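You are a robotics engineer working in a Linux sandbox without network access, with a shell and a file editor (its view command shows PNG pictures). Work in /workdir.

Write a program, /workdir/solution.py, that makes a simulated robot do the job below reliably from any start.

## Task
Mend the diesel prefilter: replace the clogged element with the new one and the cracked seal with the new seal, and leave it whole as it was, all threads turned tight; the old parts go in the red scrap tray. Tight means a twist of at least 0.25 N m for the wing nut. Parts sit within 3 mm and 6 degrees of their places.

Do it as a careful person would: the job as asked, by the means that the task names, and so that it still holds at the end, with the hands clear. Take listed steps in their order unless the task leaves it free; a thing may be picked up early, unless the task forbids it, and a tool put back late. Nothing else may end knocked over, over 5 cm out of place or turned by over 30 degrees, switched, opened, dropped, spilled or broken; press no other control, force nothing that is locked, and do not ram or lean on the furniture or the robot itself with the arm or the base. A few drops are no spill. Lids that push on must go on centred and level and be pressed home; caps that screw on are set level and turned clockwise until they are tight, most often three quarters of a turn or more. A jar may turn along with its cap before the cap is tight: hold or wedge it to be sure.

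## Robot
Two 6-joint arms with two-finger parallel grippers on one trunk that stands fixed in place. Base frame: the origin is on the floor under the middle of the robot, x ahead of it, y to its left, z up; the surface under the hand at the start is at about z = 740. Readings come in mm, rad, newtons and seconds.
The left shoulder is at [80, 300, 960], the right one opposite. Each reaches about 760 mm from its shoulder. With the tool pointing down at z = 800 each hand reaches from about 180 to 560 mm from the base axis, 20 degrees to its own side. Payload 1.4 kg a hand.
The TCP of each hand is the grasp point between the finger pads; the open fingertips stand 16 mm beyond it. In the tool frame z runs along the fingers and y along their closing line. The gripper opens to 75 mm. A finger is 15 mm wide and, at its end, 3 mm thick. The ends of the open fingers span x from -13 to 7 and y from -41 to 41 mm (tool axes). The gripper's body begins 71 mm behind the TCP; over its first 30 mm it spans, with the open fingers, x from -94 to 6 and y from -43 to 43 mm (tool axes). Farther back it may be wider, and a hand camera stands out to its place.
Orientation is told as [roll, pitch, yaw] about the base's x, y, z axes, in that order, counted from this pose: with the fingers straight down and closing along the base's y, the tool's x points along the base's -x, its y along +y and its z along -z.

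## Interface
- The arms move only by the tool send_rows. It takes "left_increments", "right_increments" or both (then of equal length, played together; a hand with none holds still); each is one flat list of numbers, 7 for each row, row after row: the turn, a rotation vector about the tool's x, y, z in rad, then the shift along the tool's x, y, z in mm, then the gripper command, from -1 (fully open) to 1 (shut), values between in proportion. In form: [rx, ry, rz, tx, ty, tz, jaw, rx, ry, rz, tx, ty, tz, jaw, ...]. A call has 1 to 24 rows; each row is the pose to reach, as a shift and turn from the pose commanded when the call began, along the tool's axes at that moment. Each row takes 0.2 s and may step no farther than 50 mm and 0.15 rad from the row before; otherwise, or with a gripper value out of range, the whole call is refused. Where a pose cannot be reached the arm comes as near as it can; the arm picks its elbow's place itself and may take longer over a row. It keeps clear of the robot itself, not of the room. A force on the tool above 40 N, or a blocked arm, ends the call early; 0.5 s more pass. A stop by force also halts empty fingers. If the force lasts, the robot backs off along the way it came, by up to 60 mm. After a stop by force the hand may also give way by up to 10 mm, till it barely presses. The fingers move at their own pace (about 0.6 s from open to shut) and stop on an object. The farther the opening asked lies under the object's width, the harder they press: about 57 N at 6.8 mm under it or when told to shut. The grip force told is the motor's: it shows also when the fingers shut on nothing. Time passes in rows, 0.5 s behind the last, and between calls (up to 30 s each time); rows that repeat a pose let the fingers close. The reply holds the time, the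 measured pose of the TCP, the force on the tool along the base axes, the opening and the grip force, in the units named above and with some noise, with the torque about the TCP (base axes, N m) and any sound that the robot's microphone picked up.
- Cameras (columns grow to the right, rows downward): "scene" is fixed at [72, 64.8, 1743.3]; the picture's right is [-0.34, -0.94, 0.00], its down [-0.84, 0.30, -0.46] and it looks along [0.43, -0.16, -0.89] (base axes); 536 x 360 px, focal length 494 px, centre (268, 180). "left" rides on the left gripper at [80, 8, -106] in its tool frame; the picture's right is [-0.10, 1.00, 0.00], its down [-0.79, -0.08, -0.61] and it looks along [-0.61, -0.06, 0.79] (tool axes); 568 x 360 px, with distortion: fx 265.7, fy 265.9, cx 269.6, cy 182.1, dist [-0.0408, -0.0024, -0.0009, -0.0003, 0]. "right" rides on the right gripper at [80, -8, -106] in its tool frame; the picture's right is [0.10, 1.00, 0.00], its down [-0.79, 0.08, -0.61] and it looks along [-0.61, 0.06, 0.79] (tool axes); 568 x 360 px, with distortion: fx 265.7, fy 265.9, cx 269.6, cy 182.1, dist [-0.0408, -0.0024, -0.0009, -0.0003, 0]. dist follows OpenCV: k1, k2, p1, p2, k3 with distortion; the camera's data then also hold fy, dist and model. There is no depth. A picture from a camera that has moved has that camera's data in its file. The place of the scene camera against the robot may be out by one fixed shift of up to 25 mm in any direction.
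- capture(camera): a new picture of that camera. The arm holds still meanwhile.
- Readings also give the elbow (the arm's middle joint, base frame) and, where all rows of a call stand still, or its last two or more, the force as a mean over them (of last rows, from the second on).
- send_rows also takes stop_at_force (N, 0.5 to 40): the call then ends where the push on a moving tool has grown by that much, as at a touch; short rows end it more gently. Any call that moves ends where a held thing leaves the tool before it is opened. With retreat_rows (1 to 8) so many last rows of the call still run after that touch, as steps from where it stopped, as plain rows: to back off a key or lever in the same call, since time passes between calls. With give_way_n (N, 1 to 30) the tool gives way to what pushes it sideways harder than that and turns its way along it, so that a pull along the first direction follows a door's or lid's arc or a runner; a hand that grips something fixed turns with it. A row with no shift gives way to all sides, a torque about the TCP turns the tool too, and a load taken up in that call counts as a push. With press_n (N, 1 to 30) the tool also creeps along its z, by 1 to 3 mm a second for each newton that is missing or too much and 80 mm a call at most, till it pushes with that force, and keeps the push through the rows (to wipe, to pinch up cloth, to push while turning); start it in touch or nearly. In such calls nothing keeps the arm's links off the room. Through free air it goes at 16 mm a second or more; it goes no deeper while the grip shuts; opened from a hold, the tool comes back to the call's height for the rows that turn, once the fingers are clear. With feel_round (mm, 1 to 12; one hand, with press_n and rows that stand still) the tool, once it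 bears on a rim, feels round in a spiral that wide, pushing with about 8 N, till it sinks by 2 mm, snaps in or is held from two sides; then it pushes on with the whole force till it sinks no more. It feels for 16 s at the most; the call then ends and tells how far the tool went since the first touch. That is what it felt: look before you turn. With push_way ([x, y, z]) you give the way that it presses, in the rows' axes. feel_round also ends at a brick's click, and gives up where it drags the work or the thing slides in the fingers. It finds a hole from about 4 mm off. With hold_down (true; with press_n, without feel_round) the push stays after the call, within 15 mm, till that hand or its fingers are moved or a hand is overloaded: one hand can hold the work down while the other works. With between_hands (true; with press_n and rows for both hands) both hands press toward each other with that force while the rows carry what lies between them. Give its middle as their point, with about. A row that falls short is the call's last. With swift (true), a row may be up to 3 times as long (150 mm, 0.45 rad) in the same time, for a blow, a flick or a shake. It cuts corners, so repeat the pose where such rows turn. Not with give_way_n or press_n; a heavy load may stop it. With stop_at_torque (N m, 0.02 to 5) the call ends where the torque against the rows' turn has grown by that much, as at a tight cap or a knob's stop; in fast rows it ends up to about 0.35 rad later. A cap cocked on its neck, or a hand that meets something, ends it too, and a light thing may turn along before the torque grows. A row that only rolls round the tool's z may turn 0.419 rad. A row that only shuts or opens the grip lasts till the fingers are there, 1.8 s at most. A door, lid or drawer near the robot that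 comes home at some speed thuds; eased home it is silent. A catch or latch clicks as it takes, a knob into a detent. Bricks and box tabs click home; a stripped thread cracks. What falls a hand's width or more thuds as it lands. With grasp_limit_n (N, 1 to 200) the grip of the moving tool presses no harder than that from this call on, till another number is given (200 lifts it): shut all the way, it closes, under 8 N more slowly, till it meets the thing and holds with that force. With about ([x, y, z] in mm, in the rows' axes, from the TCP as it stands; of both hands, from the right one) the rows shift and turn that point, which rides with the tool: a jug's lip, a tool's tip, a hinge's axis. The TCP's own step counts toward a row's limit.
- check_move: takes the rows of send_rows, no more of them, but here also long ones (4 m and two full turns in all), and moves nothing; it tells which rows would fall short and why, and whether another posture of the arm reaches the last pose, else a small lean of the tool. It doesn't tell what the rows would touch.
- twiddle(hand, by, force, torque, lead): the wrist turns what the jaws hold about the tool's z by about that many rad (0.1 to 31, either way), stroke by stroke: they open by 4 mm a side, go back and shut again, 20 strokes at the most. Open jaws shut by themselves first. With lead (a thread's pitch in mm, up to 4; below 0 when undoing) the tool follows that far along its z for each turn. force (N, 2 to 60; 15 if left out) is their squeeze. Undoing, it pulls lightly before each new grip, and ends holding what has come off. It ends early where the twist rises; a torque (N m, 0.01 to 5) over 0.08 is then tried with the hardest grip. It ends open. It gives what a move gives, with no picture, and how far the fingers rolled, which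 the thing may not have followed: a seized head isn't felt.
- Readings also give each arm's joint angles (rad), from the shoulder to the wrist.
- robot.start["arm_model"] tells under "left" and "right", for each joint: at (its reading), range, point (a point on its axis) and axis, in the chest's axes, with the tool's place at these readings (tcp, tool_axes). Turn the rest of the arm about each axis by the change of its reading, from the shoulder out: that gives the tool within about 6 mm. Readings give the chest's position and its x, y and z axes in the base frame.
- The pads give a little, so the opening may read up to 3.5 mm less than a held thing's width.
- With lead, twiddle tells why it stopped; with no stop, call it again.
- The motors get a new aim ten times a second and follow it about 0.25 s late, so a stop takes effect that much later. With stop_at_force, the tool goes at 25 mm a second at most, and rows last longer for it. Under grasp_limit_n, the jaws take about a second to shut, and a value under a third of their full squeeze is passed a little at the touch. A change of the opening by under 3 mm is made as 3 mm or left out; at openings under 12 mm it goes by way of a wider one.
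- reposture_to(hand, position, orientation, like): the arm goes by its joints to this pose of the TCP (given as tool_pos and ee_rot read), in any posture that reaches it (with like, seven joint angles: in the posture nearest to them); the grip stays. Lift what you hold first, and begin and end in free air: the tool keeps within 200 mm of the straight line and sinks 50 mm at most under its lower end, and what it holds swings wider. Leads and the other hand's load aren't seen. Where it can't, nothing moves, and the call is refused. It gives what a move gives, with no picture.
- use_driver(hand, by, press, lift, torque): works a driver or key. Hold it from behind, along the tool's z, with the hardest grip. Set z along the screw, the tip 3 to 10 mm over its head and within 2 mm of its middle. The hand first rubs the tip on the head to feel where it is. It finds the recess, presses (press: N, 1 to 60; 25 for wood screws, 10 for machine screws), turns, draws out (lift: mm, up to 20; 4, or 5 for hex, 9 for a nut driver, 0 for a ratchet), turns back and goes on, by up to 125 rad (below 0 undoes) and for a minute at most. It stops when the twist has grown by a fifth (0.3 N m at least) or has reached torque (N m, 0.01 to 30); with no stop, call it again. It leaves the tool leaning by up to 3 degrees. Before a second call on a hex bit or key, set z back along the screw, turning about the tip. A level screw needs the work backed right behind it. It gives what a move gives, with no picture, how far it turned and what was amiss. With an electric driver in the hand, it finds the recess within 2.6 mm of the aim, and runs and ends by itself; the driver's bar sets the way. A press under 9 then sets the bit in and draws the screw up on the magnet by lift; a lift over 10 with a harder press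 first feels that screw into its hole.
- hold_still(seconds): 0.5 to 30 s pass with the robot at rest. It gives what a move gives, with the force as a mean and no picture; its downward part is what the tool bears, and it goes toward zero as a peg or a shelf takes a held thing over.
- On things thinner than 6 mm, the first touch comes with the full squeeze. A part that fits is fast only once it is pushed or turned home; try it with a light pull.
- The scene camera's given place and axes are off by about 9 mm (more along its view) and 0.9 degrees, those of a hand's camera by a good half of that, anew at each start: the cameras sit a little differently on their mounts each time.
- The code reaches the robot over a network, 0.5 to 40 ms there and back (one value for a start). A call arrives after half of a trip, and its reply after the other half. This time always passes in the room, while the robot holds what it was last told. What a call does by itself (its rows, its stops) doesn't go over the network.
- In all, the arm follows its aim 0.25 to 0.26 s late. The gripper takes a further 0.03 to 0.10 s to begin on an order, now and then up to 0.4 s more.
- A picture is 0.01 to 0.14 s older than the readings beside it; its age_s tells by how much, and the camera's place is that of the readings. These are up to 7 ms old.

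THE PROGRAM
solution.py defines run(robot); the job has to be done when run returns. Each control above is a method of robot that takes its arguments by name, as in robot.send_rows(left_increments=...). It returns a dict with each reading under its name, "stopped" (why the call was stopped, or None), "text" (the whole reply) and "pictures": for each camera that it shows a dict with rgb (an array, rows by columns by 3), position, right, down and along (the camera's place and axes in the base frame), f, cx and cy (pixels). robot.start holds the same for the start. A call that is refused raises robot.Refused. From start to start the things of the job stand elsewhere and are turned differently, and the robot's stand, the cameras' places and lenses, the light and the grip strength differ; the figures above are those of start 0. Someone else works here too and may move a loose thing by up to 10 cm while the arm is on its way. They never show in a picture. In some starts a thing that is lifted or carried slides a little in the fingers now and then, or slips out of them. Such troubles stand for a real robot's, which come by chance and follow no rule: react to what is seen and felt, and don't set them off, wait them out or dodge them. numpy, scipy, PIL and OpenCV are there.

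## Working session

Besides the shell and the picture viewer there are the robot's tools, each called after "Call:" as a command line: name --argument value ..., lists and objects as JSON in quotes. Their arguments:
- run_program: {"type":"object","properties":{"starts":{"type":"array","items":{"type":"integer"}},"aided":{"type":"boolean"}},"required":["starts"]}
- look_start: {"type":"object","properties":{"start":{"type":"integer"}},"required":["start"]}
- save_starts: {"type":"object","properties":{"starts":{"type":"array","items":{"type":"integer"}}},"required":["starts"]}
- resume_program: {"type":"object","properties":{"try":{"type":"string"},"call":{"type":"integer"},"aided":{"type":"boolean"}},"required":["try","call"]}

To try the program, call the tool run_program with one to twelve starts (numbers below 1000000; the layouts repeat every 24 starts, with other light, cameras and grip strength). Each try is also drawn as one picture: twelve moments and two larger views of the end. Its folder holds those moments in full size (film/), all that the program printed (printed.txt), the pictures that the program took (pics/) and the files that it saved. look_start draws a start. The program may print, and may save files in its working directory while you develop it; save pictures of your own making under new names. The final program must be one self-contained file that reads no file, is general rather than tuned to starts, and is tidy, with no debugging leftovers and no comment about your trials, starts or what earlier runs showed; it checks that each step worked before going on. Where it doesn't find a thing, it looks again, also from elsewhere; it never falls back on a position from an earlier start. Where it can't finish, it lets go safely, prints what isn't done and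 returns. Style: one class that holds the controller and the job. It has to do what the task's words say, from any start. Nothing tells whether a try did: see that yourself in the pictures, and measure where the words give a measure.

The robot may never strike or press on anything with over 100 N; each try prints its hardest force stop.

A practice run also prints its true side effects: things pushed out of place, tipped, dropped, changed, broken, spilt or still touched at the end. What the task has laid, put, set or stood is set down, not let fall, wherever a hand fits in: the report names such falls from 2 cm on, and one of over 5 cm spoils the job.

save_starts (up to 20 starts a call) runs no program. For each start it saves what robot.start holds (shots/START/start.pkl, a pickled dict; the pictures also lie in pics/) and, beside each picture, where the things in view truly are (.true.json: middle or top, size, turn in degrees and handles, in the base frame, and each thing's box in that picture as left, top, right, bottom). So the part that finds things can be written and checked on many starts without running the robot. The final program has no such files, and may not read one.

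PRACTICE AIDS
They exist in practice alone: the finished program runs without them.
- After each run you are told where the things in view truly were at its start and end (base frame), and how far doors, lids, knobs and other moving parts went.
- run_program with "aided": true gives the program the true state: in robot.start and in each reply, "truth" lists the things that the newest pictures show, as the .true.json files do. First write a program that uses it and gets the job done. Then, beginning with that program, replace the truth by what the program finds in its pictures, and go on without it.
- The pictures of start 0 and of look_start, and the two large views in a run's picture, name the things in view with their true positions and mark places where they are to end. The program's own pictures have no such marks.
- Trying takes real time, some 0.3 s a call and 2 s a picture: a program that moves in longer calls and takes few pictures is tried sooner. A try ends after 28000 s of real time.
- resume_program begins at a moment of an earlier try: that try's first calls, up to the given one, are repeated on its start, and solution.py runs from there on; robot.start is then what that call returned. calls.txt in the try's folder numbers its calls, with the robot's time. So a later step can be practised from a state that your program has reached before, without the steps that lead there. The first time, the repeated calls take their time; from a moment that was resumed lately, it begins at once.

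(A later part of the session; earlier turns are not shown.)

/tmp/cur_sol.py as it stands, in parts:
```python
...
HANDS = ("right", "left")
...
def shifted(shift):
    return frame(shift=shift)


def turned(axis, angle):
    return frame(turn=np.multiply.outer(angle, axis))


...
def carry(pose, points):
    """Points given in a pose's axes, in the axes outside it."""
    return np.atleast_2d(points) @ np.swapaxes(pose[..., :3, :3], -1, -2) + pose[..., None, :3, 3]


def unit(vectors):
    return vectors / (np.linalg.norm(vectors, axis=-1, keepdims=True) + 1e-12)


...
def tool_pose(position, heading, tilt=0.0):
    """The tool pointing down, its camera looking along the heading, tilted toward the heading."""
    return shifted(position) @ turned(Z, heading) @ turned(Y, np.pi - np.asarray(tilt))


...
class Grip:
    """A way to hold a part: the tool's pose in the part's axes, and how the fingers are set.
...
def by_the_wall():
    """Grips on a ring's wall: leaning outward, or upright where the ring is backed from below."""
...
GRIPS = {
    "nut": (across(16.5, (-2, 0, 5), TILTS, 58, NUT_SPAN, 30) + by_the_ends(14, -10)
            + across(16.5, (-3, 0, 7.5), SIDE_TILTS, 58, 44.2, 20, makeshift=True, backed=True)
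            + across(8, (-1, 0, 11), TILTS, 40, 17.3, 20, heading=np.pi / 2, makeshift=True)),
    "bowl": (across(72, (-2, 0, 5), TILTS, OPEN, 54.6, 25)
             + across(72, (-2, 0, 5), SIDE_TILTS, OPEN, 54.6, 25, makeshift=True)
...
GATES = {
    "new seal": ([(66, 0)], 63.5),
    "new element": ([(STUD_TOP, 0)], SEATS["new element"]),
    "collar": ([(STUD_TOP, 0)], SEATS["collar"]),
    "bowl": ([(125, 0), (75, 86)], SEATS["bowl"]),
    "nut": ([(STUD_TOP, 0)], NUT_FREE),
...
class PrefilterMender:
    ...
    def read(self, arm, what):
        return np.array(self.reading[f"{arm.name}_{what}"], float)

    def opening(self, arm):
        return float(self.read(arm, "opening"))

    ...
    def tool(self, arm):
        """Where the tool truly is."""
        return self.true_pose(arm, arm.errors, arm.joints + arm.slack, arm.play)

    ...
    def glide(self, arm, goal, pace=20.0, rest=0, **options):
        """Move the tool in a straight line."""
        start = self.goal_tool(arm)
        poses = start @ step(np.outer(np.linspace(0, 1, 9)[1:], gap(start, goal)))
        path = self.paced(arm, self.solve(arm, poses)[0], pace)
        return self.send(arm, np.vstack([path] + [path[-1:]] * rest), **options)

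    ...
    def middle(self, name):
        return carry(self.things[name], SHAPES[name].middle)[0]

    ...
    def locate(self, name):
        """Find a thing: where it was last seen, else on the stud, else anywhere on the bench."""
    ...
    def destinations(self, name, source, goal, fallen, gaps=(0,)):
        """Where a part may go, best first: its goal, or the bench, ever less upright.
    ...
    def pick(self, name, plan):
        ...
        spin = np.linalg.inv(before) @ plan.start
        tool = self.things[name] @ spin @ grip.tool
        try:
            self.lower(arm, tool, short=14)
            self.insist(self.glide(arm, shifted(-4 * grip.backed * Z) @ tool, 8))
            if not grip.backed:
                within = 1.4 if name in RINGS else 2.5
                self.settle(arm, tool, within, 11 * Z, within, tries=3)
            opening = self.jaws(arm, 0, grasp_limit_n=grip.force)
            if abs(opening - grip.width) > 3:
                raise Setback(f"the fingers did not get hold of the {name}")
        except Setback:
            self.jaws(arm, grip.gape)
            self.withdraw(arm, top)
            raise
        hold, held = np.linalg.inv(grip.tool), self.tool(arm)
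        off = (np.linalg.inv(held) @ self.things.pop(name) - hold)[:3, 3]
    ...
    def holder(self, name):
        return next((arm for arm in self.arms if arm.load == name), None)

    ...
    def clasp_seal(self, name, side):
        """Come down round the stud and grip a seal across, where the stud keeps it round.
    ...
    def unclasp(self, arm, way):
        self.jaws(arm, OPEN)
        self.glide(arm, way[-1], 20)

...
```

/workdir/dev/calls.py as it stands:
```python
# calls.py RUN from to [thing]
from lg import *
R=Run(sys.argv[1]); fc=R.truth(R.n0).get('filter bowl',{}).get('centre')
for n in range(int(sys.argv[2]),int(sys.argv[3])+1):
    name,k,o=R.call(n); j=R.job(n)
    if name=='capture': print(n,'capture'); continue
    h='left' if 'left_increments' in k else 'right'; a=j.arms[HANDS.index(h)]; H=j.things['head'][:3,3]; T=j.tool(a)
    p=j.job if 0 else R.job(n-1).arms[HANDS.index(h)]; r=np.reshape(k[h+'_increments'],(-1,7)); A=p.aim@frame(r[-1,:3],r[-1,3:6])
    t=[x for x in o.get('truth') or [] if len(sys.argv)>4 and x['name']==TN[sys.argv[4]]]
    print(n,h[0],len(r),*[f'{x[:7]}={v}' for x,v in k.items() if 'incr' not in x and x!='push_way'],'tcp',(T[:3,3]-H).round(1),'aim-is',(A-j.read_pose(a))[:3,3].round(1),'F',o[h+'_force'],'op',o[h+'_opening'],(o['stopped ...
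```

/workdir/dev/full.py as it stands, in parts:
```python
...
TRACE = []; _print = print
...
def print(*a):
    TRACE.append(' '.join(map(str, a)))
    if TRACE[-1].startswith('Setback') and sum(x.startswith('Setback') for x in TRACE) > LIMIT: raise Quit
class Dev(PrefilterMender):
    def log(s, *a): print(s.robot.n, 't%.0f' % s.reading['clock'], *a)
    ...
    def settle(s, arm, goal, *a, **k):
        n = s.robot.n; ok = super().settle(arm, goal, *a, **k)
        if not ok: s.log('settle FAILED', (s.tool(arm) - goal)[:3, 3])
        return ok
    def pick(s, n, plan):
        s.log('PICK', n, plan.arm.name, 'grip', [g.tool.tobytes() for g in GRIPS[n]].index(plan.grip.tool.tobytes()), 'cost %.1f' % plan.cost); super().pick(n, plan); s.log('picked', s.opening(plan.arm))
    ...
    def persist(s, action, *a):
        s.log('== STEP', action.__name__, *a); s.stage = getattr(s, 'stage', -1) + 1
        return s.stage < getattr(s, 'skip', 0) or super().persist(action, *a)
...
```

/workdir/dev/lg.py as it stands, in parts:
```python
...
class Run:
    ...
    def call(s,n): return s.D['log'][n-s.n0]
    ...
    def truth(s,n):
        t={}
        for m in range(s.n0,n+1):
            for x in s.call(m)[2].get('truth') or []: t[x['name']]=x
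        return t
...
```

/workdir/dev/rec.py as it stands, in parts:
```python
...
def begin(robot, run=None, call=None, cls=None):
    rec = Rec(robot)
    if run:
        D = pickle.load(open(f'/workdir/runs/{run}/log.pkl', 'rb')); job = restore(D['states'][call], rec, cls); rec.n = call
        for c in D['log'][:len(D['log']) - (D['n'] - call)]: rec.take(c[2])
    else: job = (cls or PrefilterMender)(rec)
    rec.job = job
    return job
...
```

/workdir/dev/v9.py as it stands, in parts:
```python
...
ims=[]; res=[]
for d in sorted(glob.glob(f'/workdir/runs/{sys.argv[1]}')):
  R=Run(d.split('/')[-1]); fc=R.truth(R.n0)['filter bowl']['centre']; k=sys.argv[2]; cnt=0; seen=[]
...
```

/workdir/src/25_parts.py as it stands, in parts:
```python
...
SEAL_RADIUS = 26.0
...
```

```bash
cd /workdir/dev && python3 calls.py 054_start216 229 236 "old seal"; python3 calls.py 053_start192 220 227 "old seal"; python3 calls.py 053_start195 226 233 "old seal"; grep -n "left the tool" ../runs/052_start193/trace.txt | cut -c1-80; python3 calls.py 054_start209 255 262 "new seal"; python3 calls.py 054_start214 100 108 nut
```

```text
229 l 21 tcp [-18.9  25.7 186.7] aim-is [-2.4 -0.2 -4.2] F [4.5, -3.3, 2.4] op 17.4  | [ 0.  0. 62.] t5
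230 l 1 tcp [-19.1  25.7 186.4] aim-is [-2.4 -0.4 -3.8] F [0.6, 0.8, 0.9] op 17.4  | [ 0.  0. 62.] t5
231 capture
232 l 8 tcp [-26.2  32.2  83.2] aim-is [-0.7  1.1 -4.9] F [0.3, 0.0, 1.1] op 17.4  | [ 0.  0. 62.] t5
233 l 2 tcp [-21.2  25.4  71.7] aim-is [ 0.4 -1.8 -1.1] F [-3.3, 2.3, 0.8] op 17.4  | [ 0.  0. 62.] t5
234 l 2 grasp_l=25 tcp [-20.5  24.3  74.6] aim-is [-0.2 -1.  -3.9] F [-2.4, 2.1, 2.2] op 7.8  | [ 1. -1. 61.] t8
235 l 9 tcp [-20.4  21.9 143.1] aim-is [ 0.8  4.3 47.8] F [0.4, -0.4, -0.2] op 0.0 stopped in row 6 (left hand): the held thing left  | [ 2. -3. 63.] t12
236 l 19 tcp [-63.7 298.  132.7] aim-is [ 0.9 -0.8 -3.4] F [0.7, 0.7, 1.5] op 75.0  | [ 2. -3. 63.] t12
220 l 1 tcp [-13.4  29.6 184.9] aim-is [-2.1 -0.4  4.2] F [4.0, -3.0, 0.0] op 16.8  | [ 0.  0. 62.] t5
221 capture
222 l 7 tcp [-20.   36.5  83.8] aim-is [-0.2  1.1 -5.5] F [0.6, -0.4, 1.5] op 16.8  | [ 0.  0. 62.] t5
223 l 2 tcp [-14.   29.6  72.6] aim-is [-0.8 -1.3 -2.9] F [-5.5, 5.0, 1.1] op 16.8  | [ 0.  0. 62.] t5
224 l 1 tcp [-15.7  30.   72.9] aim-is [-1.2 -1.4  0. ] F [6.7, -4.5, -0.9] op 16.8  | [ 0.  0. 62.] t5
225 l 2 grasp_l=25 tcp [-15.9  29.2  74.1] aim-is [-1.1 -0.5 -1.3] F [0.6, -1.0, -0.5] op 8.1  | [ 1. -1. 62.] t5
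226 l 9 tcp [-15.7  28.3 139.9] aim-is [-0.1  2.7 51.7] F [0.3, 0.1, 0.0] op 0.0 stopped in row 6 (left hand): the held thing left  | [ 2. -9. 59.] t38
227 l 18 tcp [-59.2 295.1 132.1] aim-is [-1.2 -0.4 -3.7] F [-0.5, -0.3, 2.5] op 75.0  | [ 2. -9. 59.] t38
226 capture
227 l 7 tcp [-10.3  38.   86.2] aim-is [-0.4  1.1 -3.8] F [0.7, -3.4, 1.2] op 16.7  | [ 0.  0. 62.] t6
228 l 2 tcp [-6.7 31.8 74.8] aim-is [ 0.9 -2.2 -1.8] F [-0.5, 0.3, 1.6] op 16.7  | [ 0.  0. 62.] t6
229 l 1 tcp [-7.6 30.5 75.9] aim-is [-0.2 -1.3  0.8] F [2.8, -2.1, -0.5] op 16.7  | [ 0.  0. 62.] t6
230 l 1 tcp [-8.3 30.7 74.9] aim-is [-0.6 -0.9 -2.7] F [-4.2, 4.0, -0.8] op 16.7  | [ 0.  0. 62.] t6
231 l 2 grasp_l=25 tcp [-7.7 29.6 75. ] aim-is [-1.2  0.5 -2.9] F [0.2, 1.1, 1.2] op 8.1  | [ 1. -1. 61.] t11
232 l 9 tcp [ -8.5  30.1 124.9] aim-is [ 0.3 -0.4 69.1] F [-0.5, -0.5, 0.4] op 0.0 stopped in row 5 (left hand): the held thing left  | [ 4. -8. 60.] t34
233 l 18 tcp [ -9.9 272.5 143.7] aim-is [-1.1 -0.7 -3.9] F [0.2, -1.0, 3.2] op 74.7  | [ 4. -8. 60.] t34
49:224 t390 !! stopped in row 5 (right hand): the held thing left the tool; the 
255 capture
256 r 3 tcp [ -42.8 -157.5   34.4] aim-is [-1.4 -0.  -3. ] F [1.0, -1.0, 4.4] op 16.8  | [   8. -152.   15.] t0
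257 r 1 tcp [ -42.2 -157.3   35.2] aim-is [1.1 0.5 0.9] F [-2.0, 0.4, -0.2] op 16.8  | [   8. -152.   15.] t0
258 r 2 tcp [ -33.9 -156.    22.7] aim-is [ 2.5 -1.7 -0.5] F [-3.1, -1.0, 4.4] op 16.8  | [   8. -152.   15.] t0
259 r 2 grasp_l=25 tcp [ -31.5 -155.7   24.3] aim-is [-0.3 -1.1 -2.1] F [-1.8, -0.5, 1.8] op 8.5  | [  10. -154.   20.] t11
260 r 4 tcp [ -32.3 -155.6   69.4] aim-is [ 2.6 -0.5  2.1] F [0.9, 0.5, 2.5] op 8.5  | [   9. -154.   65.] t11
261 r 18 tcp [ -31.2 -155.5  116.1] aim-is [ -0.7 132.   68.4] F [1.1, -0.9, -0.6] op 0.0 stopped in row 4 (right hand): the held thing left | [  -4. -131.   10.] t15
262 r 21 tcp [ -21.5 -255.1  207.4] aim-is [ 0.6 -0.7 -1.4] F [-2.0, 0.5, -3.0] op 74.8  | [  -4. -131.   10.] t15
100 l 1 tcp [ -3.7  -4.7 175.3] aim-is [ 0.4  1.  -5. ] F [6.7, -5.7, 6.6] op 44.7  | [  0.   0. 166.] t0
101 l 14 swift=True tcp [  2.    3.5 175.9] aim-is [-0.8 -2.1 -1.7] F [-0.6, 1.3, 0.9] op 44.7  | [  0.   0. 167.] t0
102 l 12 swift=True tcp [ -3.1  -3.  176.3] aim-is [ 1.5  0.6 -2.6] F [-4.4, 2.6, -0.8] op 44.7  | [  0.   0. 167.] t0
103 l 3 tcp [ -1.1  -4.9 189.3] aim-is [-1.4  1.   1.6] F [-2.7, 2.4, -2.6] op 44.7  | [  2.  -1. 180.] t0
104 l 3 tcp [ -2.2  -4.7 200.5] aim-is [-0.3  1.1  2. ] F [-2.9, 3.2, -2.8] op 44.7  | [  2.  -1. 191.] t0
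105 l 24 tcp [-149.3  -25.8  107.5] aim-is [-2.4 -0.4 -3.2] F [1.0, -0.3, 1.0] op 44.7  | [-148.  -22.   97.] t1
106 l 2 tcp [-150.1  -25.3   64.2] aim-is [-2.2 -0.2 -1.4] F [-2.7, 5.0, 0.1] op 44.8  | [-157.    3.   10.] t96
107 l 1 tcp [-150.1  -25.3   64.2] aim-is [-2.2 -0.2 -1.4] F [-0.4, 0.7, -0.3] op 37.8 stopped in row 1 (left hand): the held thing left  | [-158.    4.    9.] t90
108 l 12 tcp [-155.6  136.7  224.4] aim-is [-3.6  3.   0.6] F [2.1, -3.2, 1.3] op 74.8  | [-158.    4.    9.] t90
```

```bash
cd /workdir && cat dev/rec.py && cat > dev/x1.py <<'E'
def run(robot):
    job = begin(robot, '054_start216', 234)
    arm = job.arms[1]; held = job.tool(arm); H = job.things['head']
    for up in range(5, 100, 5):
        st = job.glide(arm, shifted(up * Z) @ held, 14)
        t = [x for x in job.reading.get('truth') or [] if x['name'] == 'cracked seal']
        print(up, (job.tool(arm) - H)[:3, 3].round(1), job.opening(arm), job.read(arm, 'finger_force'), job.read(arm, 'force'), t and (t[0]['centre'], t[0]['tilt'], t[0]['yaw']), st)
        if up in (5, 25, 40): robot.capture(camera='left')
        if st: break
E
dev/mk x1.py
```

```text
# ---- development only
import pickle, time, copy, traceback, os
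np.set_printoptions(precision=2, suppress=True, linewidth=170)
import copyreg; copyreg.pickle(Grip, lambda g: (SimpleNamespace, (), dict(vars(g))))
class Rec:
    def __init__(s, robot):
        s.r = robot; s.start = robot.start; s.Refused = robot.Refused; s.log = [('start', {}, robot.start)]; s.n = 0; s.truth = {}; s.job = None; s.states = {}
        s.take(robot.start)
    def take(s, o):
        for t in o.get('truth') or []: s.truth[t['name']] = t
    def __getattr__(s, name):
        def f(**k):
            if s.job is not None: s.states[s.n] = snapshot(s.job)
            o = getattr(s.r, name)(**k); s.n += 1; s.log.append((name, k, o)); s.take(o); return o
        return f
    def save(s):
        s.states[s.n] = snapshot(s.job)
        pickle.dump(dict(log=s.log, states=s.states, n=s.n), open('log.pkl', 'wb'))
def snapshot(job):
    d = {k: copy.copy(v) for k, v in vars(job).items() if k not in ('robot', 'reading', 'arms', 'random')}
    d['arms'] = [SimpleNamespace(**{k: copy.copy(v) if isinstance(v, (list, dict)) else v for k, v in vars(a).items()}) for a in job.arms]
    d.pop('_f', 0)
    d['reading'] = job.reading; d['random'] = copy.deepcopy(job.random)
    return d
def restore(state, robot, cls=None):
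    job = object.__new__(cls or PrefilterMender); vars(job).update(copy.deepcopy(state)); job.robot = robot
    for v in getattr(job, 'surveys', []): v.arm = job.arms[HANDS.index(v.arm.name)]
    return job
def begin(robot, run=None, call=None, cls=None):
    rec = Rec(robot)
    if run:
        D = pickle.load(open(f'/workdir/runs/{run}/log.pkl', 'rb')); job = restore(D['states'][call], rec, cls); rec.n = call
        for c in D['log'][:len(D['log']) - (D['n'] - call)]: rec.take(c[2])
    else: job = (cls or PrefilterMender)(rec)
    rec.job = job
    return job
def show(job, arm, tag=''):
    l = job.reading; h = arm.name; T = job.tool(arm); rel = T[:3, 3] - (job.things['head'][:3, 3] if 'head' in job.things else 0)
    extra = [x for x in l['text'].split('\n') if not x.startswith(('left_', 'right_', 'chest', 'left joints', 'right joints', 'clock', 'stopped', 'stops so'))]
    lag = job.goal_tool(arm)[:3, 3] - T[:3, 3]
    print(job.robot.n, tag, f"t={l['clock']}", 'rel', rel.round(1), 'lag', lag.round(1), 'hd %.0f' % np.degrees(wrap(bearing(T[:3, 1]) - np.pi / 2)), 'F', l[h + '_force'], 'Tz', l[h + '_wrist_torque'][2], 'open', l[h + '_opening'], l[h + '_finger_force'], (l['stopped'] or '')[:110], extra or '')
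def tr(job, *names):
    for n in names:
        t = job.robot.truth.get(n)
        if t: print('     ', n, t['centre'], 'yaw', t['yaw'], 'tilt', t['tilt'], t['foot_top_z'], t['size'])
```

Call:
resume_program --try "054_start216" --call 234 --aided true

```text
start 216: the program crashed; ended at 406 s after 13 calls; force stops 0; side effects: none; picture: runs/055_start216/film.png
truly, at the start (base frame, mm): new seal middle [472.0, -271.0, 755.0], turned -96.0 degrees; new element middle [381.0, -235.0, 770.0], turned 101.0 degrees; element collar middle [500.0, -150.0, 872.0], turned -90.0 degrees; filter bowl middle [500.0, -150.0, 842.0], turned -90.0 degrees; wing nut middle [500.0, -150.0, 899.0], turned -90.0 degrees; clogged element middle [500.0, -150.0, 833.0], turned -90.0 degrees; cracked seal middle [500.0, -150.0, 793.0], turned -90.0 degrees; scrap top [500.0, 120.0, 744.0], turned -90.0 degrees; seal rest middle [472.0, -271.0, 746.0], turned -96.0 degrees; red scrap tray middle [500.0, 120.0, 755.0], turned -90.0 degrees; leaflet middle [735.0, -116.0, 873.0], turned -79.0 degrees
truly, at the end (base frame, mm): new seal middle [472.0, -271.0, 755.0], turned -96.0 degrees; new element middle [381.0, -235.0, 770.0], turned 101.0 degrees; element collar middle [426.0, -344.0, 749.0], turned -90.0 degrees; filter bowl middle [296.0, -4.0, 786.0], turned 89.0 degrees; wing nut middle [337.0, -139.0, 752.0], turned -120.0 degrees; clogged element middle [483.0, 71.0, 774.0], turned 58.0 degrees; cracked seal middle [505.0, -158.0, 799.0], turned -90.0 degrees; scrap top [500.0, 120.0, 744.0], turned -90.0 degrees; seal rest middle [472.0, -271.0, 746.0], turned -96.0 degrees; leaflet middle [735.0, -116.0, 873.0], turned -79.0 degrees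; red scrap tray middle [500.0, 120.0, 755.0], turned -90.0 degrees
5 [-20.8  24.4  75.8] 7.8 29.6 [ 1.  -0.1 -1.9] ([500.0, -151.0, 801.0], 9, -89.0) None
10 [-20.8  25.5  77.5] 7.8 29.9 [-2.1  0.3 -4.5] ([500.0, -150.0, 802.0], 10, -89.0) None
15 [-20.4  25.3  79. ] 7.8 30.4 [ 4.1 -4.6 -3.9] ([500.0, -150.0, 803.0], 12, -90.0) None
20 [-19.8  24.9  82.8] 7.4 29.2 [-2.2  1.1 -3. ] ([500.0, -151.0, 805.0], 17, -90.0) None
25 [-15.3  18.8  99.7] 6.2 22.2 [ 2.3 -3.  -2.6] ([503.0, -155.0, 813.0], 39, -95.0) None
30 [-14.4  17.6 102.2] 5.9 25.0 [ 5.3 -5.2 -3.3] ([503.0, -156.0, 814.0], 42, -96.0) None
35 [-14.2  17.3 103.1] 5.9 24.4 [ 3.7 -3.9 -6.2] ([503.0, -156.0, 814.0], 42, -96.0) None
40 [-14.   17.2 103.5] 5.9 24.9 [ 3.8 -5.7 -5.9] ([503.0, -156.0, 814.0], 42, -97.0) None
45 [-13.5  17.6 104.8] 5.9 24.2 [ 10.9 -10.2  -7.5] ([503.0, -156.0, 814.0], 42, -97.0) None
Traceback (most recent call last):
  File "solution.py", line 2126, in run
    st = job.glide(arm, shifted(up * Z) @ held, 14)
  File "solution.py", line 791, in glide
    return self.send(arm, np.vstack([path] + [path[-1:]] * rest), **options)
           ~~~~~~~~~^^^^^^^^^^^^^^^^^^^^^^^^^^^^^^^^^^^^^^^^^^^^^^^^^^^^^^^^
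  File "solution.py", line 746, in send
    raise Setback(f"the {name} has slipped out of the fingers")
<run_path>.Setback: the old seal has slipped out of the fingers
```

```bash
cd /workdir/dev && cat > p4.py <<'E'
# old seal picks on the stud: shift away from the hand at the grip, tilt before / at grip / after lift
from lg import *
for d in sorted(glob.glob(f'/workdir/runs/{sys.argv[1]}')):
    R=Run(d.split('/')[-1]); fc=np.r_[R.truth(R.n0)['filter bowl']['centre'][:2],740]
    for n in range(R.n0+1,R.D['n']):
        name,k,o=R.call(n)
        if k.get('grasp_limit_n')!=25: continue
        S=R.D['states'][n]; a=[a for a in S['arms'] if a.load=='old seal']
        if not a: continue
        j=R.job(n); a=j.holder('old seal'); T=j.tool(a); out=unit((T-j.things['head'])[:3,3]*(1,1,0))
        t=[R.truth(m)['cracked seal'] for m in (n-1,n,n+1)]
        tip=carry(T,11*Z)[0]-j.things['head'][:3,3]; T1=R.job(n+1).tool(R.job(n+1).arms[HANDS.index(a.name)])
        print(d[-12:],n,a.name[0],'op',o[a.name+'_opening'],'tip r %.1f z %.1f'%(np.hypot(*tip[:2]),tip[2]),'out',[round((x['centre']-fc)@out,1).item() for x in t],'z',[x['centre'][2]-740 for x in t[:2]],'tilt',[x['tilt'] for x in t],'SLIP' if R.call(n+1)[2]['stopped'] else '')
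E
python3 p4.py '05[234]_*'
```

```text
052_start177 233 l op 7.6 tip r 26.3 z 65.9 out [-0.8, -0.8, 0.0] z [63.0, 63.0] tilt [4, 4, 6] 
052_start188 234 l op 7.3 tip r 25.3 z 64.5 out [0.2, -1.0, -2.2] z [61.0, 62.0] tilt [0, 3, 6] 
052_start189 219 r op 7.6 tip r 25.3 z 65.8 out [-0.5, -1.4, -1.2] z [62.0, 62.0] tilt [0, 5, 11] 
052_start190 229 l op 8.0 tip r 24.4 z 66.3 out [0.0, -1.0, -3.0] z [63.0, 64.0] tilt [4, 5, 5] 
052_start191 228 r op 7.7 tip r 26.8 z 66.6 out [0.0, -0.0, -3.0] z [62.0, 62.0] tilt [0, 1, 1] 
052_start192 230 l op 7.8 tip r 26.9 z 65.0 out [0.1, -0.7, -9.3] z [62.0, 61.0] tilt [7, 8, 37] SLIP
052_start192 292 r op 7.8 tip r 25.9 z 67.2 out [0.6, 2.8, 4.2] z [59.0, 59.0] tilt [37, 39, 38] 
052_start193 223 r op 8.2 tip r 26.6 z 66.1 out [0.0, -0.4, -5.8] z [61.0, 61.0] tilt [0, 5, 24] SLIP
052_start193 238 r op 8.2 tip r 20.6 z 69.8 out [-2.7, -3.7, -3.7] z [61.0, 61.0] tilt [24, 27, 27] 
052_start194 226 l op 7.8 tip r 25.5 z 65.8 out [0.0, -1.0, -1.6] z [62.0, 63.0] tilt [1, 4, 8] 
052_start195 229 l op 7.8 tip r 25.7 z 66.1 out [0.6, -0.8, -0.5] z [63.0, 62.0] tilt [2, 6, 13] 
052_start196 232 l op 7.6 tip r 24.6 z 67.0 out [-0.1, -1.2, -3.0] z [63.0, 63.0] tilt [6, 8, 13] 
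052_start197 223 r op 7.5 tip r 24.3 z 66.9 out [-0.9, -1.7, -2.2] z [63.0, 63.0] tilt [4, 5, 7] 
053_start178 215 r op 8.0 tip r 24.3 z 66.8 out [0.0, -1.0, -3.2] z [63.0, 63.0] tilt [3, 7, 10] 
053_start192 225 l op 8.1 tip r 26.5 z 65.5 out [0.0, -1.4, -8.9] z [62.0, 62.0] tilt [5, 5, 38] SLIP
053_start192 323 r op 6.9 tip r 23.7 z 69.3 out [2.1, 2.1, 3.0] z [59.0, 59.0] tilt [39, 38, 38] 
053_start195 231 l op 8.1 tip r 24.7 z 65.7 out [0.0, -1.2, -8.7] z [62.0, 61.0] tilt [6, 11, 34] SLIP
053_start195 249 r op 7.8 tip r 19.9 z 71.0 out [-1.3, -1.3, -4.1] z [60.0, 60.0] tilt [34, 34, 34] 
053_start198 219 r op 7.7 tip r 25.5 z 66.6 out [-0.7, -1.7, -1.7] z [64.0, 64.0] tilt [2, 4, 4] 
053_start199 235 r op 7.7 tip r 23.7 z 66.2 out [-0.6, -1.9, -1.9] z [63.0, 64.0] tilt [4, 3, 3] 
053_start200 222 r op 8.1 tip r 25.4 z 66.6 out [-0.2, -1.4, -1.2] z [64.0, 64.0] tilt [1, 3, 3] 
053_start201 232 l op 8.2 tip r 26.5 z 65.3 out [0.4, -0.9, 1.3] z [62.0, 62.0] tilt [1, 3, 8] 
053_start202 220 r op 7.8 tip r 25.2 z 67.5 out [-1.0, -1.9, -1.3] z [64.0, 64.0] tilt [2, 4, 4] 
053_start203 234 l op 7.8 tip r 25.7 z 65.1 out [-1.4, -0.7, 1.4] z [62.0, 62.0] tilt [7, 6, 15] 
053_start204 217 r op 8.1 tip r 25.4 z 66.0 out [-0.9, -0.6, -1.9] z [64.0, 64.0] tilt [1, 4, 4] 
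053_start205 230 l op 8.2 tip r 26.4 z 65.4 out [0.9, 0.9, -0.0] z [64.0, 64.0] tilt [1, 1, 1] 
053_start206 220 l op 7.8 tip r 24.6 z 65.7 out [-0.1, -1.5, -0.8] z [62.0, 63.0] tilt [9, 10, 12] 
054_start207 222 l op 8.0 tip r 24.6 z 66.3 out [-1.3, -1.7, -2.6] z [63.0, 64.0] tilt [3, 4, 4] 
054_start208 226 l op 7.8 tip r 25.6 z 67.4 out [-1.3, -1.3, -1.3] z [63.0, 63.0] tilt [3, 3, 3] 
054_start209 231 l op 7.9 tip r 24.3 z 66.3 out [0.0, -1.0, -1.0] z [64.0, 65.0] tilt [1, 1, 1] 
054_start210 229 l op 7.8 tip r 25.8 z 65.5 out [-0.3, -1.2, 1.2] z [64.0, 64.0] tilt [0, 2, 3] 
054_start211 222 l op 7.7 tip r 27.0 z 65.7 out [-0.1, -0.1, 1.0] z [63.0, 63.0] tilt [4, 5, 5] 
054_start212 227 l op 8.2 tip r 24.8 z 65.5 out [0.0, -1.0, -3.0] z [62.0, 63.0] tilt [0, 3, 3] 
054_start213 223 l op 7.6 tip r 25.9 z 67.7 out [-1.1, -1.7, -1.1] z [63.0, 63.0] tilt [6, 6, 6] 
054_start214 224 l op 8.0 tip r 25.6 z 67.5 out [-1.0, -2.0, -3.0] z [64.0, 64.0] tilt [2, 3, 5] 
054_start215 230 r op 8.2 tip r 23.8 z 67.5 out [-0.5, -1.8, -0.9] z [62.0, 62.0] tilt [6, 10, 12] 
054_start216 234 l op 7.8 tip r 25.1 z 65.8 out [0.0, -1.4, -3.6] z [62.0, 61.0] tilt [5, 8, 12] SLIP
054_start216 249 l op 8.1 tip r 22.6 z 70.9 out [-3.6, -3.9, -3.9] z [63.0, 63.0] tilt [12, 12, 12] 
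054_start217 226 r op 7.9 tip r 24.4 z 66.7 out [0.2, -1.2, -1.4] z [62.0, 62.0] tilt [7, 10, 12] 
054_start218 222 l op 8.1 tip r 24.6 z 66.2 out [0.0, -1.0, -2.1] z [63.0, 64.0] tilt [0, 4, 4] 
```

```bash
cd /workdir && cat > dev/x1.py <<'E'
def run(robot):
    job = begin(robot, '054_start216', 234)
    arm = job.arms[1]; held = job.tool(arm); H = job.things['head']
    inward = unit(((held @ arm.hold) - held)[:3, 3] * (1, 1, 0))
    for up, far in ((5, 3), (10, 6), (15, 8), (20, 8), (30, 8), (50, 8), (80, 8)):
        st = job.glide(arm, shifted(up * Z + far * inward) @ held, 14)
        t = [x for x in job.reading.get('truth') or [] if x['name'] == 'cracked seal']
        print(up, (job.tool(arm) - H)[:3, 3].round(1), job.opening(arm), job.read(arm, 'finger_force'), job.read(arm, 'force'), t and (t[0]['centre'], t[0]['tilt'], t[0]['yaw']), st)
        if st: break
E
dev/mk x1.py
```

```text
(no output)
```

Call:
resume_program --try "054_start216" --call 234 --aided true

```text
start 216: the program ran to its end; ended at 404 s after 7 calls; force stops 0; side effects: pf seal old is still touched; picture: runs/056_start216/film.png
truly, at the start (base frame, mm): new seal middle [472.0, -271.0, 755.0], turned -96.0 degrees; new element middle [381.0, -235.0, 770.0], turned 101.0 degrees; element collar middle [500.0, -150.0, 872.0], turned -90.0 degrees; filter bowl middle [500.0, -150.0, 842.0], turned -90.0 degrees; wing nut middle [500.0, -150.0, 899.0], turned -90.0 degrees; clogged element middle [500.0, -150.0, 833.0], turned -90.0 degrees; cracked seal middle [500.0, -150.0, 793.0], turned -90.0 degrees; scrap top [500.0, 120.0, 744.0], turned -90.0 degrees; seal rest middle [472.0, -271.0, 746.0], turned -96.0 degrees; red scrap tray middle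 [500.0, 120.0, 755.0], turned -90.0 degrees; leaflet middle [735.0, -116.0, 873.0], turned -79.0 degrees
truly, at the end (base frame, mm): new seal middle [472.0, -271.0, 755.0], turned -96.0 degrees; new element middle [381.0, -235.0, 770.0], turned 101.0 degrees; element collar middle [426.0, -344.0, 749.0], turned -90.0 degrees; filter bowl middle [296.0, -4.0, 786.0], turned 89.0 degrees; wing nut middle [337.0, -139.0, 752.0], turned -120.0 degrees; clogged element middle [483.0, 71.0, 774.0], turned 58.0 degrees; cracked seal middle [505.0, -155.0, 876.0], turned -90.0 degrees; scrap top [500.0, 120.0, 744.0], turned -90.0 degrees; seal rest middle [472.0, -271.0, 746.0], turned -96.0 degrees; leaflet middle [735.0, -116.0, 873.0], turned -79.0 degrees; red scrap tray middle [500.0, 120.0, 755.0], turned -90.0 degrees
5 [-20.5  24.7  75.6] 7.8 29.6 [-10.3   8.7   1.2] ([501.0, -151.0, 802.0], 9, -89.0) None
10 [-20.4  24.3  76.9] 7.8 29.7 [-4.7  3.5 -1.5] ([501.0, -151.0, 802.0], 10, -90.0) None
15 [-19.9  24.   80.5] 7.8 30.1 [ 1.1 -0.1 -1.2] ([500.0, -150.0, 803.0], 13, -90.0) None
20 [-20.2  23.9  81.3] 7.8 29.9 [-1.8  1.6 -3.3] ([500.0, -151.0, 803.0], 14, -90.0) None
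30 [-16.2  20.5  92.2] 7.4 29.4 [ 0.1  0.1 -2. ] ([504.0, -154.0, 814.0], 16, -90.0) None
50 [-13.9  18.2 123.3] 7.4 29.8 [ 2.3 -1.2 -1.2] ([507.0, -157.0, 847.0], 15, -90.0) None
80 [-15.9  19.1 152.2] 7.4 29.6 [-6.8  6.6 -2.4] ([505.0, -155.0, 876.0], 15, -90.0) None
```

```bash
cd /workdir && cat > dev/x1.py <<'E'
def run(robot):
    c = robot.start['clock']
    run, call = [(r, n) for r, n in (('054_start216', 234), ('053_start192', 225), ('053_start195', 231), ('052_start193', 223)) if abs(pickle.load(open(f'/workdir/runs/{r}/log.pkl', 'rb'))['states'][n]['reading']['clock'] - c) < .3][0]
    job = begin(robot, run, call)
    arm = job.holder('old seal'); held = job.tool(arm); H = job.things['head']
    inward = unit(((held @ arm.hold) - held)[:3, 3] * (1, 1, 0))
    for up, far, pace in ((10, 9, 10), (35, 9, 10), (115, 0, 14)):
        st = job.glide(arm, shifted(up * Z + far * inward) @ held, pace)
        t = [x for x in job.reading.get('truth') or [] if x['name'] == 'cracked seal']
        print(up, (job.tool(arm) - H)[:3, 3].round(1), job.opening(arm), job.read(arm, 'finger_force'), job.read(arm, 'force'), t and (t[0]['centre'], t[0]['tilt'], t[0]['yaw']), st)
        if st: break
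E
dev/mk x1.py
```

```text
(no output)
```

Call:
resume_program --try "054_start216" --call 234 --aided true

```text
start 216: the program crashed; ended at 401 s after 3 calls; force stops 0; side effects: none; picture: runs/057_start216/film.png
truly, at the start (base frame, mm): new seal middle [472.0, -271.0, 755.0], turned -96.0 degrees; new element middle [381.0, -235.0, 770.0], turned 101.0 degrees; element collar middle [500.0, -150.0, 872.0], turned -90.0 degrees; filter bowl middle [500.0, -150.0, 842.0], turned -90.0 degrees; wing nut middle [500.0, -150.0, 899.0], turned -90.0 degrees; clogged element middle [500.0, -150.0, 833.0], turned -90.0 degrees; cracked seal middle [500.0, -150.0, 793.0], turned -90.0 degrees; scrap top [500.0, 120.0, 744.0], turned -90.0 degrees; seal rest middle [472.0, -271.0, 746.0], turned -96.0 degrees; red scrap tray middle [500.0, 120.0, 755.0], turned -90.0 degrees; leaflet middle [735.0, -116.0, 873.0], turned -79.0 degrees
truly, at the end (base frame, mm): new seal middle [472.0, -271.0, 755.0], turned -96.0 degrees; new element middle [381.0, -235.0, 770.0], turned 101.0 degrees; element collar middle [426.0, -344.0, 749.0], turned -90.0 degrees; filter bowl middle [296.0, -4.0, 786.0], turned 89.0 degrees; wing nut middle [337.0, -139.0, 752.0], turned -120.0 degrees; clogged element middle [483.0, 71.0, 774.0], turned 58.0 degrees; cracked seal middle [507.0, -157.0, 799.0], turned -78.0 degrees; scrap top [500.0, 120.0, 744.0], turned -90.0 degrees; seal rest middle [472.0, -271.0, 746.0], turned -96.0 degrees; leaflet middle [735.0, -116.0, 873.0], turned -79.0 degrees; red scrap tray middle [500.0, 120.0, 755.0], turned -90.0 degrees
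10 [-20.3  23.6  75.9] 7.8 29.6 [-6.7  6.9 -0.5] ([501.0, -151.0, 801.0], 11, -90.0) None
35 [-19.8  23.9  82.4] 7.8 29.2 [ 1.8 -1.7 -7.2] ([500.0, -151.0, 803.0], 16, -90.0) None
Traceback (most recent call last):
  File "solution.py", line 2129, in run
    st = job.glide(arm, shifted(up * Z + far * inward) @ held, pace)
  File "solution.py", line 791, in glide
    return self.send(arm, np.vstack([path] + [path[-1:]] * rest), **options)
           ~~~~~~~~~^^^^^^^^^^^^^^^^^^^^^^^^^^^^^^^^^^^^^^^^^^^^^^^^^^^^^^^^
  File "solution.py", line 746, in send
    raise Setback(f"the {name} has slipped out of the fingers")
<run_path>.Setback: the old seal has slipped out of the fingers
```

Call:
resume_program --try "053_start195" --call 231 --aided true

```text
start 195: the program crashed; ended at 391 s after 2 calls; force stops 0; side effects: none; picture: runs/058_start195/film.png
truly, at the start (base frame, mm): new seal middle [270.0, -262.0, 755.0], turned -112.0 degrees; new element middle [286.0, -176.0, 770.0], turned 70.0 degrees; element collar middle [400.0, -100.0, 872.0], turned -90.0 degrees; filter bowl middle [400.0, -100.0, 842.0], turned -90.0 degrees; wing nut middle [400.0, -100.0, 899.0], turned -90.0 degrees; clogged element middle [400.0, -100.0, 833.0], turned -90.0 degrees; cracked seal middle [400.0, -100.0, 793.0], turned -90.0 degrees; scrap top [400.0, 170.0, 744.0], turned -90.0 degrees; red scrap tray middle [400.0, 170.0, 755.0], turned -90.0 degrees; seal rest middle [270.0, -262.0, 746.0], turned -112.0 degrees; leaflet middle [652.0, -167.0, 873.0], turned -74.0 degrees
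truly, at the end (base frame, mm): new seal middle [270.0, -262.0, 755.0], turned -112.0 degrees; new element middle [286.0, -176.0, 770.0], turned 70.0 degrees; element collar middle [476.0, -287.0, 749.0], turned -85.0 degrees; filter bowl middle [384.0, -416.0, 786.0], turned -130.0 degrees; wing nut middle [388.0, -280.0, 752.0], turned -24.0 degrees; cracked seal middle [406.0, -108.0, 799.0], turned -95.0 degrees; scrap top [400.0, 170.0, 744.0], turned -90.0 degrees; seal rest middle [270.0, -262.0, 746.0], turned -112.0 degrees; leaflet middle [652.0, -167.0, 873.0], turned -74.0 degrees; red scrap tray middle [400.0, 170.0, 755.0], turned -90.0 degrees
10 [-7.9 28.4 77.4] 8.1 20.8 [-2.8  3.9 -1. ] ([401.0, -102.0, 802.0], 13, -90.0) None
Traceback (most recent call last):
  File "solution.py", line 2129, in run
    st = job.glide(arm, shifted(up * Z + far * inward) @ held, pace)
  File "solution.py", line 791, in glide
    return self.send(arm, np.vstack([path] + [path[-1:]] * rest), **options)
           ~~~~~~~~~^^^^^^^^^^^^^^^^^^^^^^^^^^^^^^^^^^^^^^^^^^^^^^^^^^^^^^^^
  File "solution.py", line 746, in send
    raise Setback(f"the {name} has slipped out of the fingers")
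<run_path>.Setback: the old seal has slipped out of the fingers
```

Call:
resume_program --try "052_start193" --call 223 --aided true

```text
start 193: the program crashed; ended at 392 s after 3 calls; force stops 0; side effects: pf seal old is still touched; picture: runs/059_start193/film.png
truly, at the start (base frame, mm): new seal middle [419.0, -300.0, 755.0], turned -125.0 degrees; new element middle [442.0, -158.0, 770.0], turned 75.0 degrees; filter bowl middle [400.0, -50.0, 842.0], turned -90.0 degrees; wing nut middle [400.0, -50.0, 899.0], turned -90.0 degrees; clogged element middle [400.0, -50.0, 833.0], turned -90.0 degrees; cracked seal middle [400.0, -50.0, 793.0], turned -90.0 degrees; scrap top [400.0, 220.0, 744.0], turned -90.0 degrees; seal rest middle [419.0, -300.0, 746.0], turned -125.0 degrees; red scrap tray middle [400.0, 220.0, 755.0], turned -90.0 degrees; leaflet middle [666.0, -55.0, 873.0], turned -91.0 degrees
truly, at the end (base frame, mm): new seal middle [419.0, -300.0, 755.0], turned -125.0 degrees; new element middle [442.0, -158.0, 770.0], turned 75.0 degrees; element collar middle [257.0, 90.0, 749.0], turned -48.0 degrees; filter bowl middle [235.0, -91.0, 786.0], turned 75.0 degrees; wing nut middle [361.0, -231.0, 752.0], turned -138.0 degrees; clogged element middle [401.0, 269.0, 774.0], turned 162.0 degrees; cracked seal middle [401.0, -50.0, 801.0], turned -91.0 degrees; scrap top [400.0, 220.0, 744.0], turned -90.0 degrees; seal rest middle [419.0, -300.0, 746.0], turned -125.0 degrees; leaflet middle [666.0, -55.0, 873.0], turned -91.0 degrees; red scrap tray middle [400.0, 220.0, 755.0], turned -90.0 degrees
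10 [-88.9 547.3 265.2] 59.7 0.0 [-4.7 -1.8 -4. ] ([401.0, -50.0, 801.0], 5, -91.0) None
35 [-85.7 532.1 291.6] 35.5 0.1 [-3.1 -0.1 -4. ] ([401.0, -50.0, 801.0], 5, -91.0) None
Traceback (most recent call last):
  File "solution.py", line 2129, in run
    st = job.glide(arm, shifted(up * Z + far * inward) @ held, pace)
  File "solution.py", line 791, in glide
    return self.send(arm, np.vstack([path] + [path[-1:]] * rest), **options)
           ~~~~~~~~~^^^^^^^^^^^^^^^^^^^^^^^^^^^^^^^^^^^^^^^^^^^^^^^^^^^^^^^^
  File "solution.py", line 746, in send
    raise Setback(f"the {name} has slipped out of the fingers")
<run_path>.Setback: the old seal has slipped out of the fingers
```

```bash
cd /workdir; cat > dev/x2.py <<'E'
def wall_grips(gape, off):
    wall = shifted([-SEAL_RADIUS, 0, 3]); grips = []
    for heading in (np.pi / 2, -np.pi / 2):
        for tilt, cost in ((0, 0), (-0.3, 1), (0.25, 2), (-0.5, 3)):
            grips.append(Grip(wall @ turned(Y, -0.65) @ tool_pose([-off, 0, 0], heading, tilt) @ shifted([1, 0, -11]), gape, 7.5, 25, cost))
    return grips
GATES['old seal'] = GATES['new seal']
class X2(Dev):
    def mend(s):
        for st in [(s.survey,), (s.take_off_nut,), (s.transfer, 'bowl', 'bench'), (s.transfer, 'collar', 'bench'), (s.transfer, 'old element', 'tray'), (s.unseat_old_seal,)]: s.persist(*st)
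        out = []; n = 'old seal'
        try:
            for i in range(9):
                v = 'BCA'[i % 3]; GRIPS[n] = wall_grips(*{'A': (17, 0), 'B': (20, 1.8), 'C': (23, 3.3)}[v]); s.setbacks = 0
                plan = next(filter(None, (s.plan(n, w, *st) for w, st in s.destinations(n, s.middle(n), 'tray', False))), None)
                t0 = s.robot.truth['cracked seal']
                try: s.pick(n, plan); t = s.robot.truth['cracked seal']; out.append(f"{v}{t0['centre'][2]-740:.0f}:{t0['tilt']}>{t['tilt']}/{s.opening(plan.arm)}")
                except Setback as e: out.append(f"{v}{t0['centre'][2]-740:.0f}:{t0['tilt']}>" + str(e)[-26:-14])
                GRIPS[n] = by_the_wall()
                if i == 8: break
                s.persist(s.transfer, n, 'stud')
                arm, way = s.clasp_seal(n, 1); s.glide(arm, shifted(22 * Z) @ way[0], 12); s.settle(arm, shifted(14.5 * Z) @ way[0], 0.8, 7 * Z, 1.5); s.unclasp(arm, way); s.locate(n)
        finally: _print(*out); TRACE.append(' '.join(out))
Dev = X2
E
dev/mk full.py x2.py
```

```text
(no output)
```

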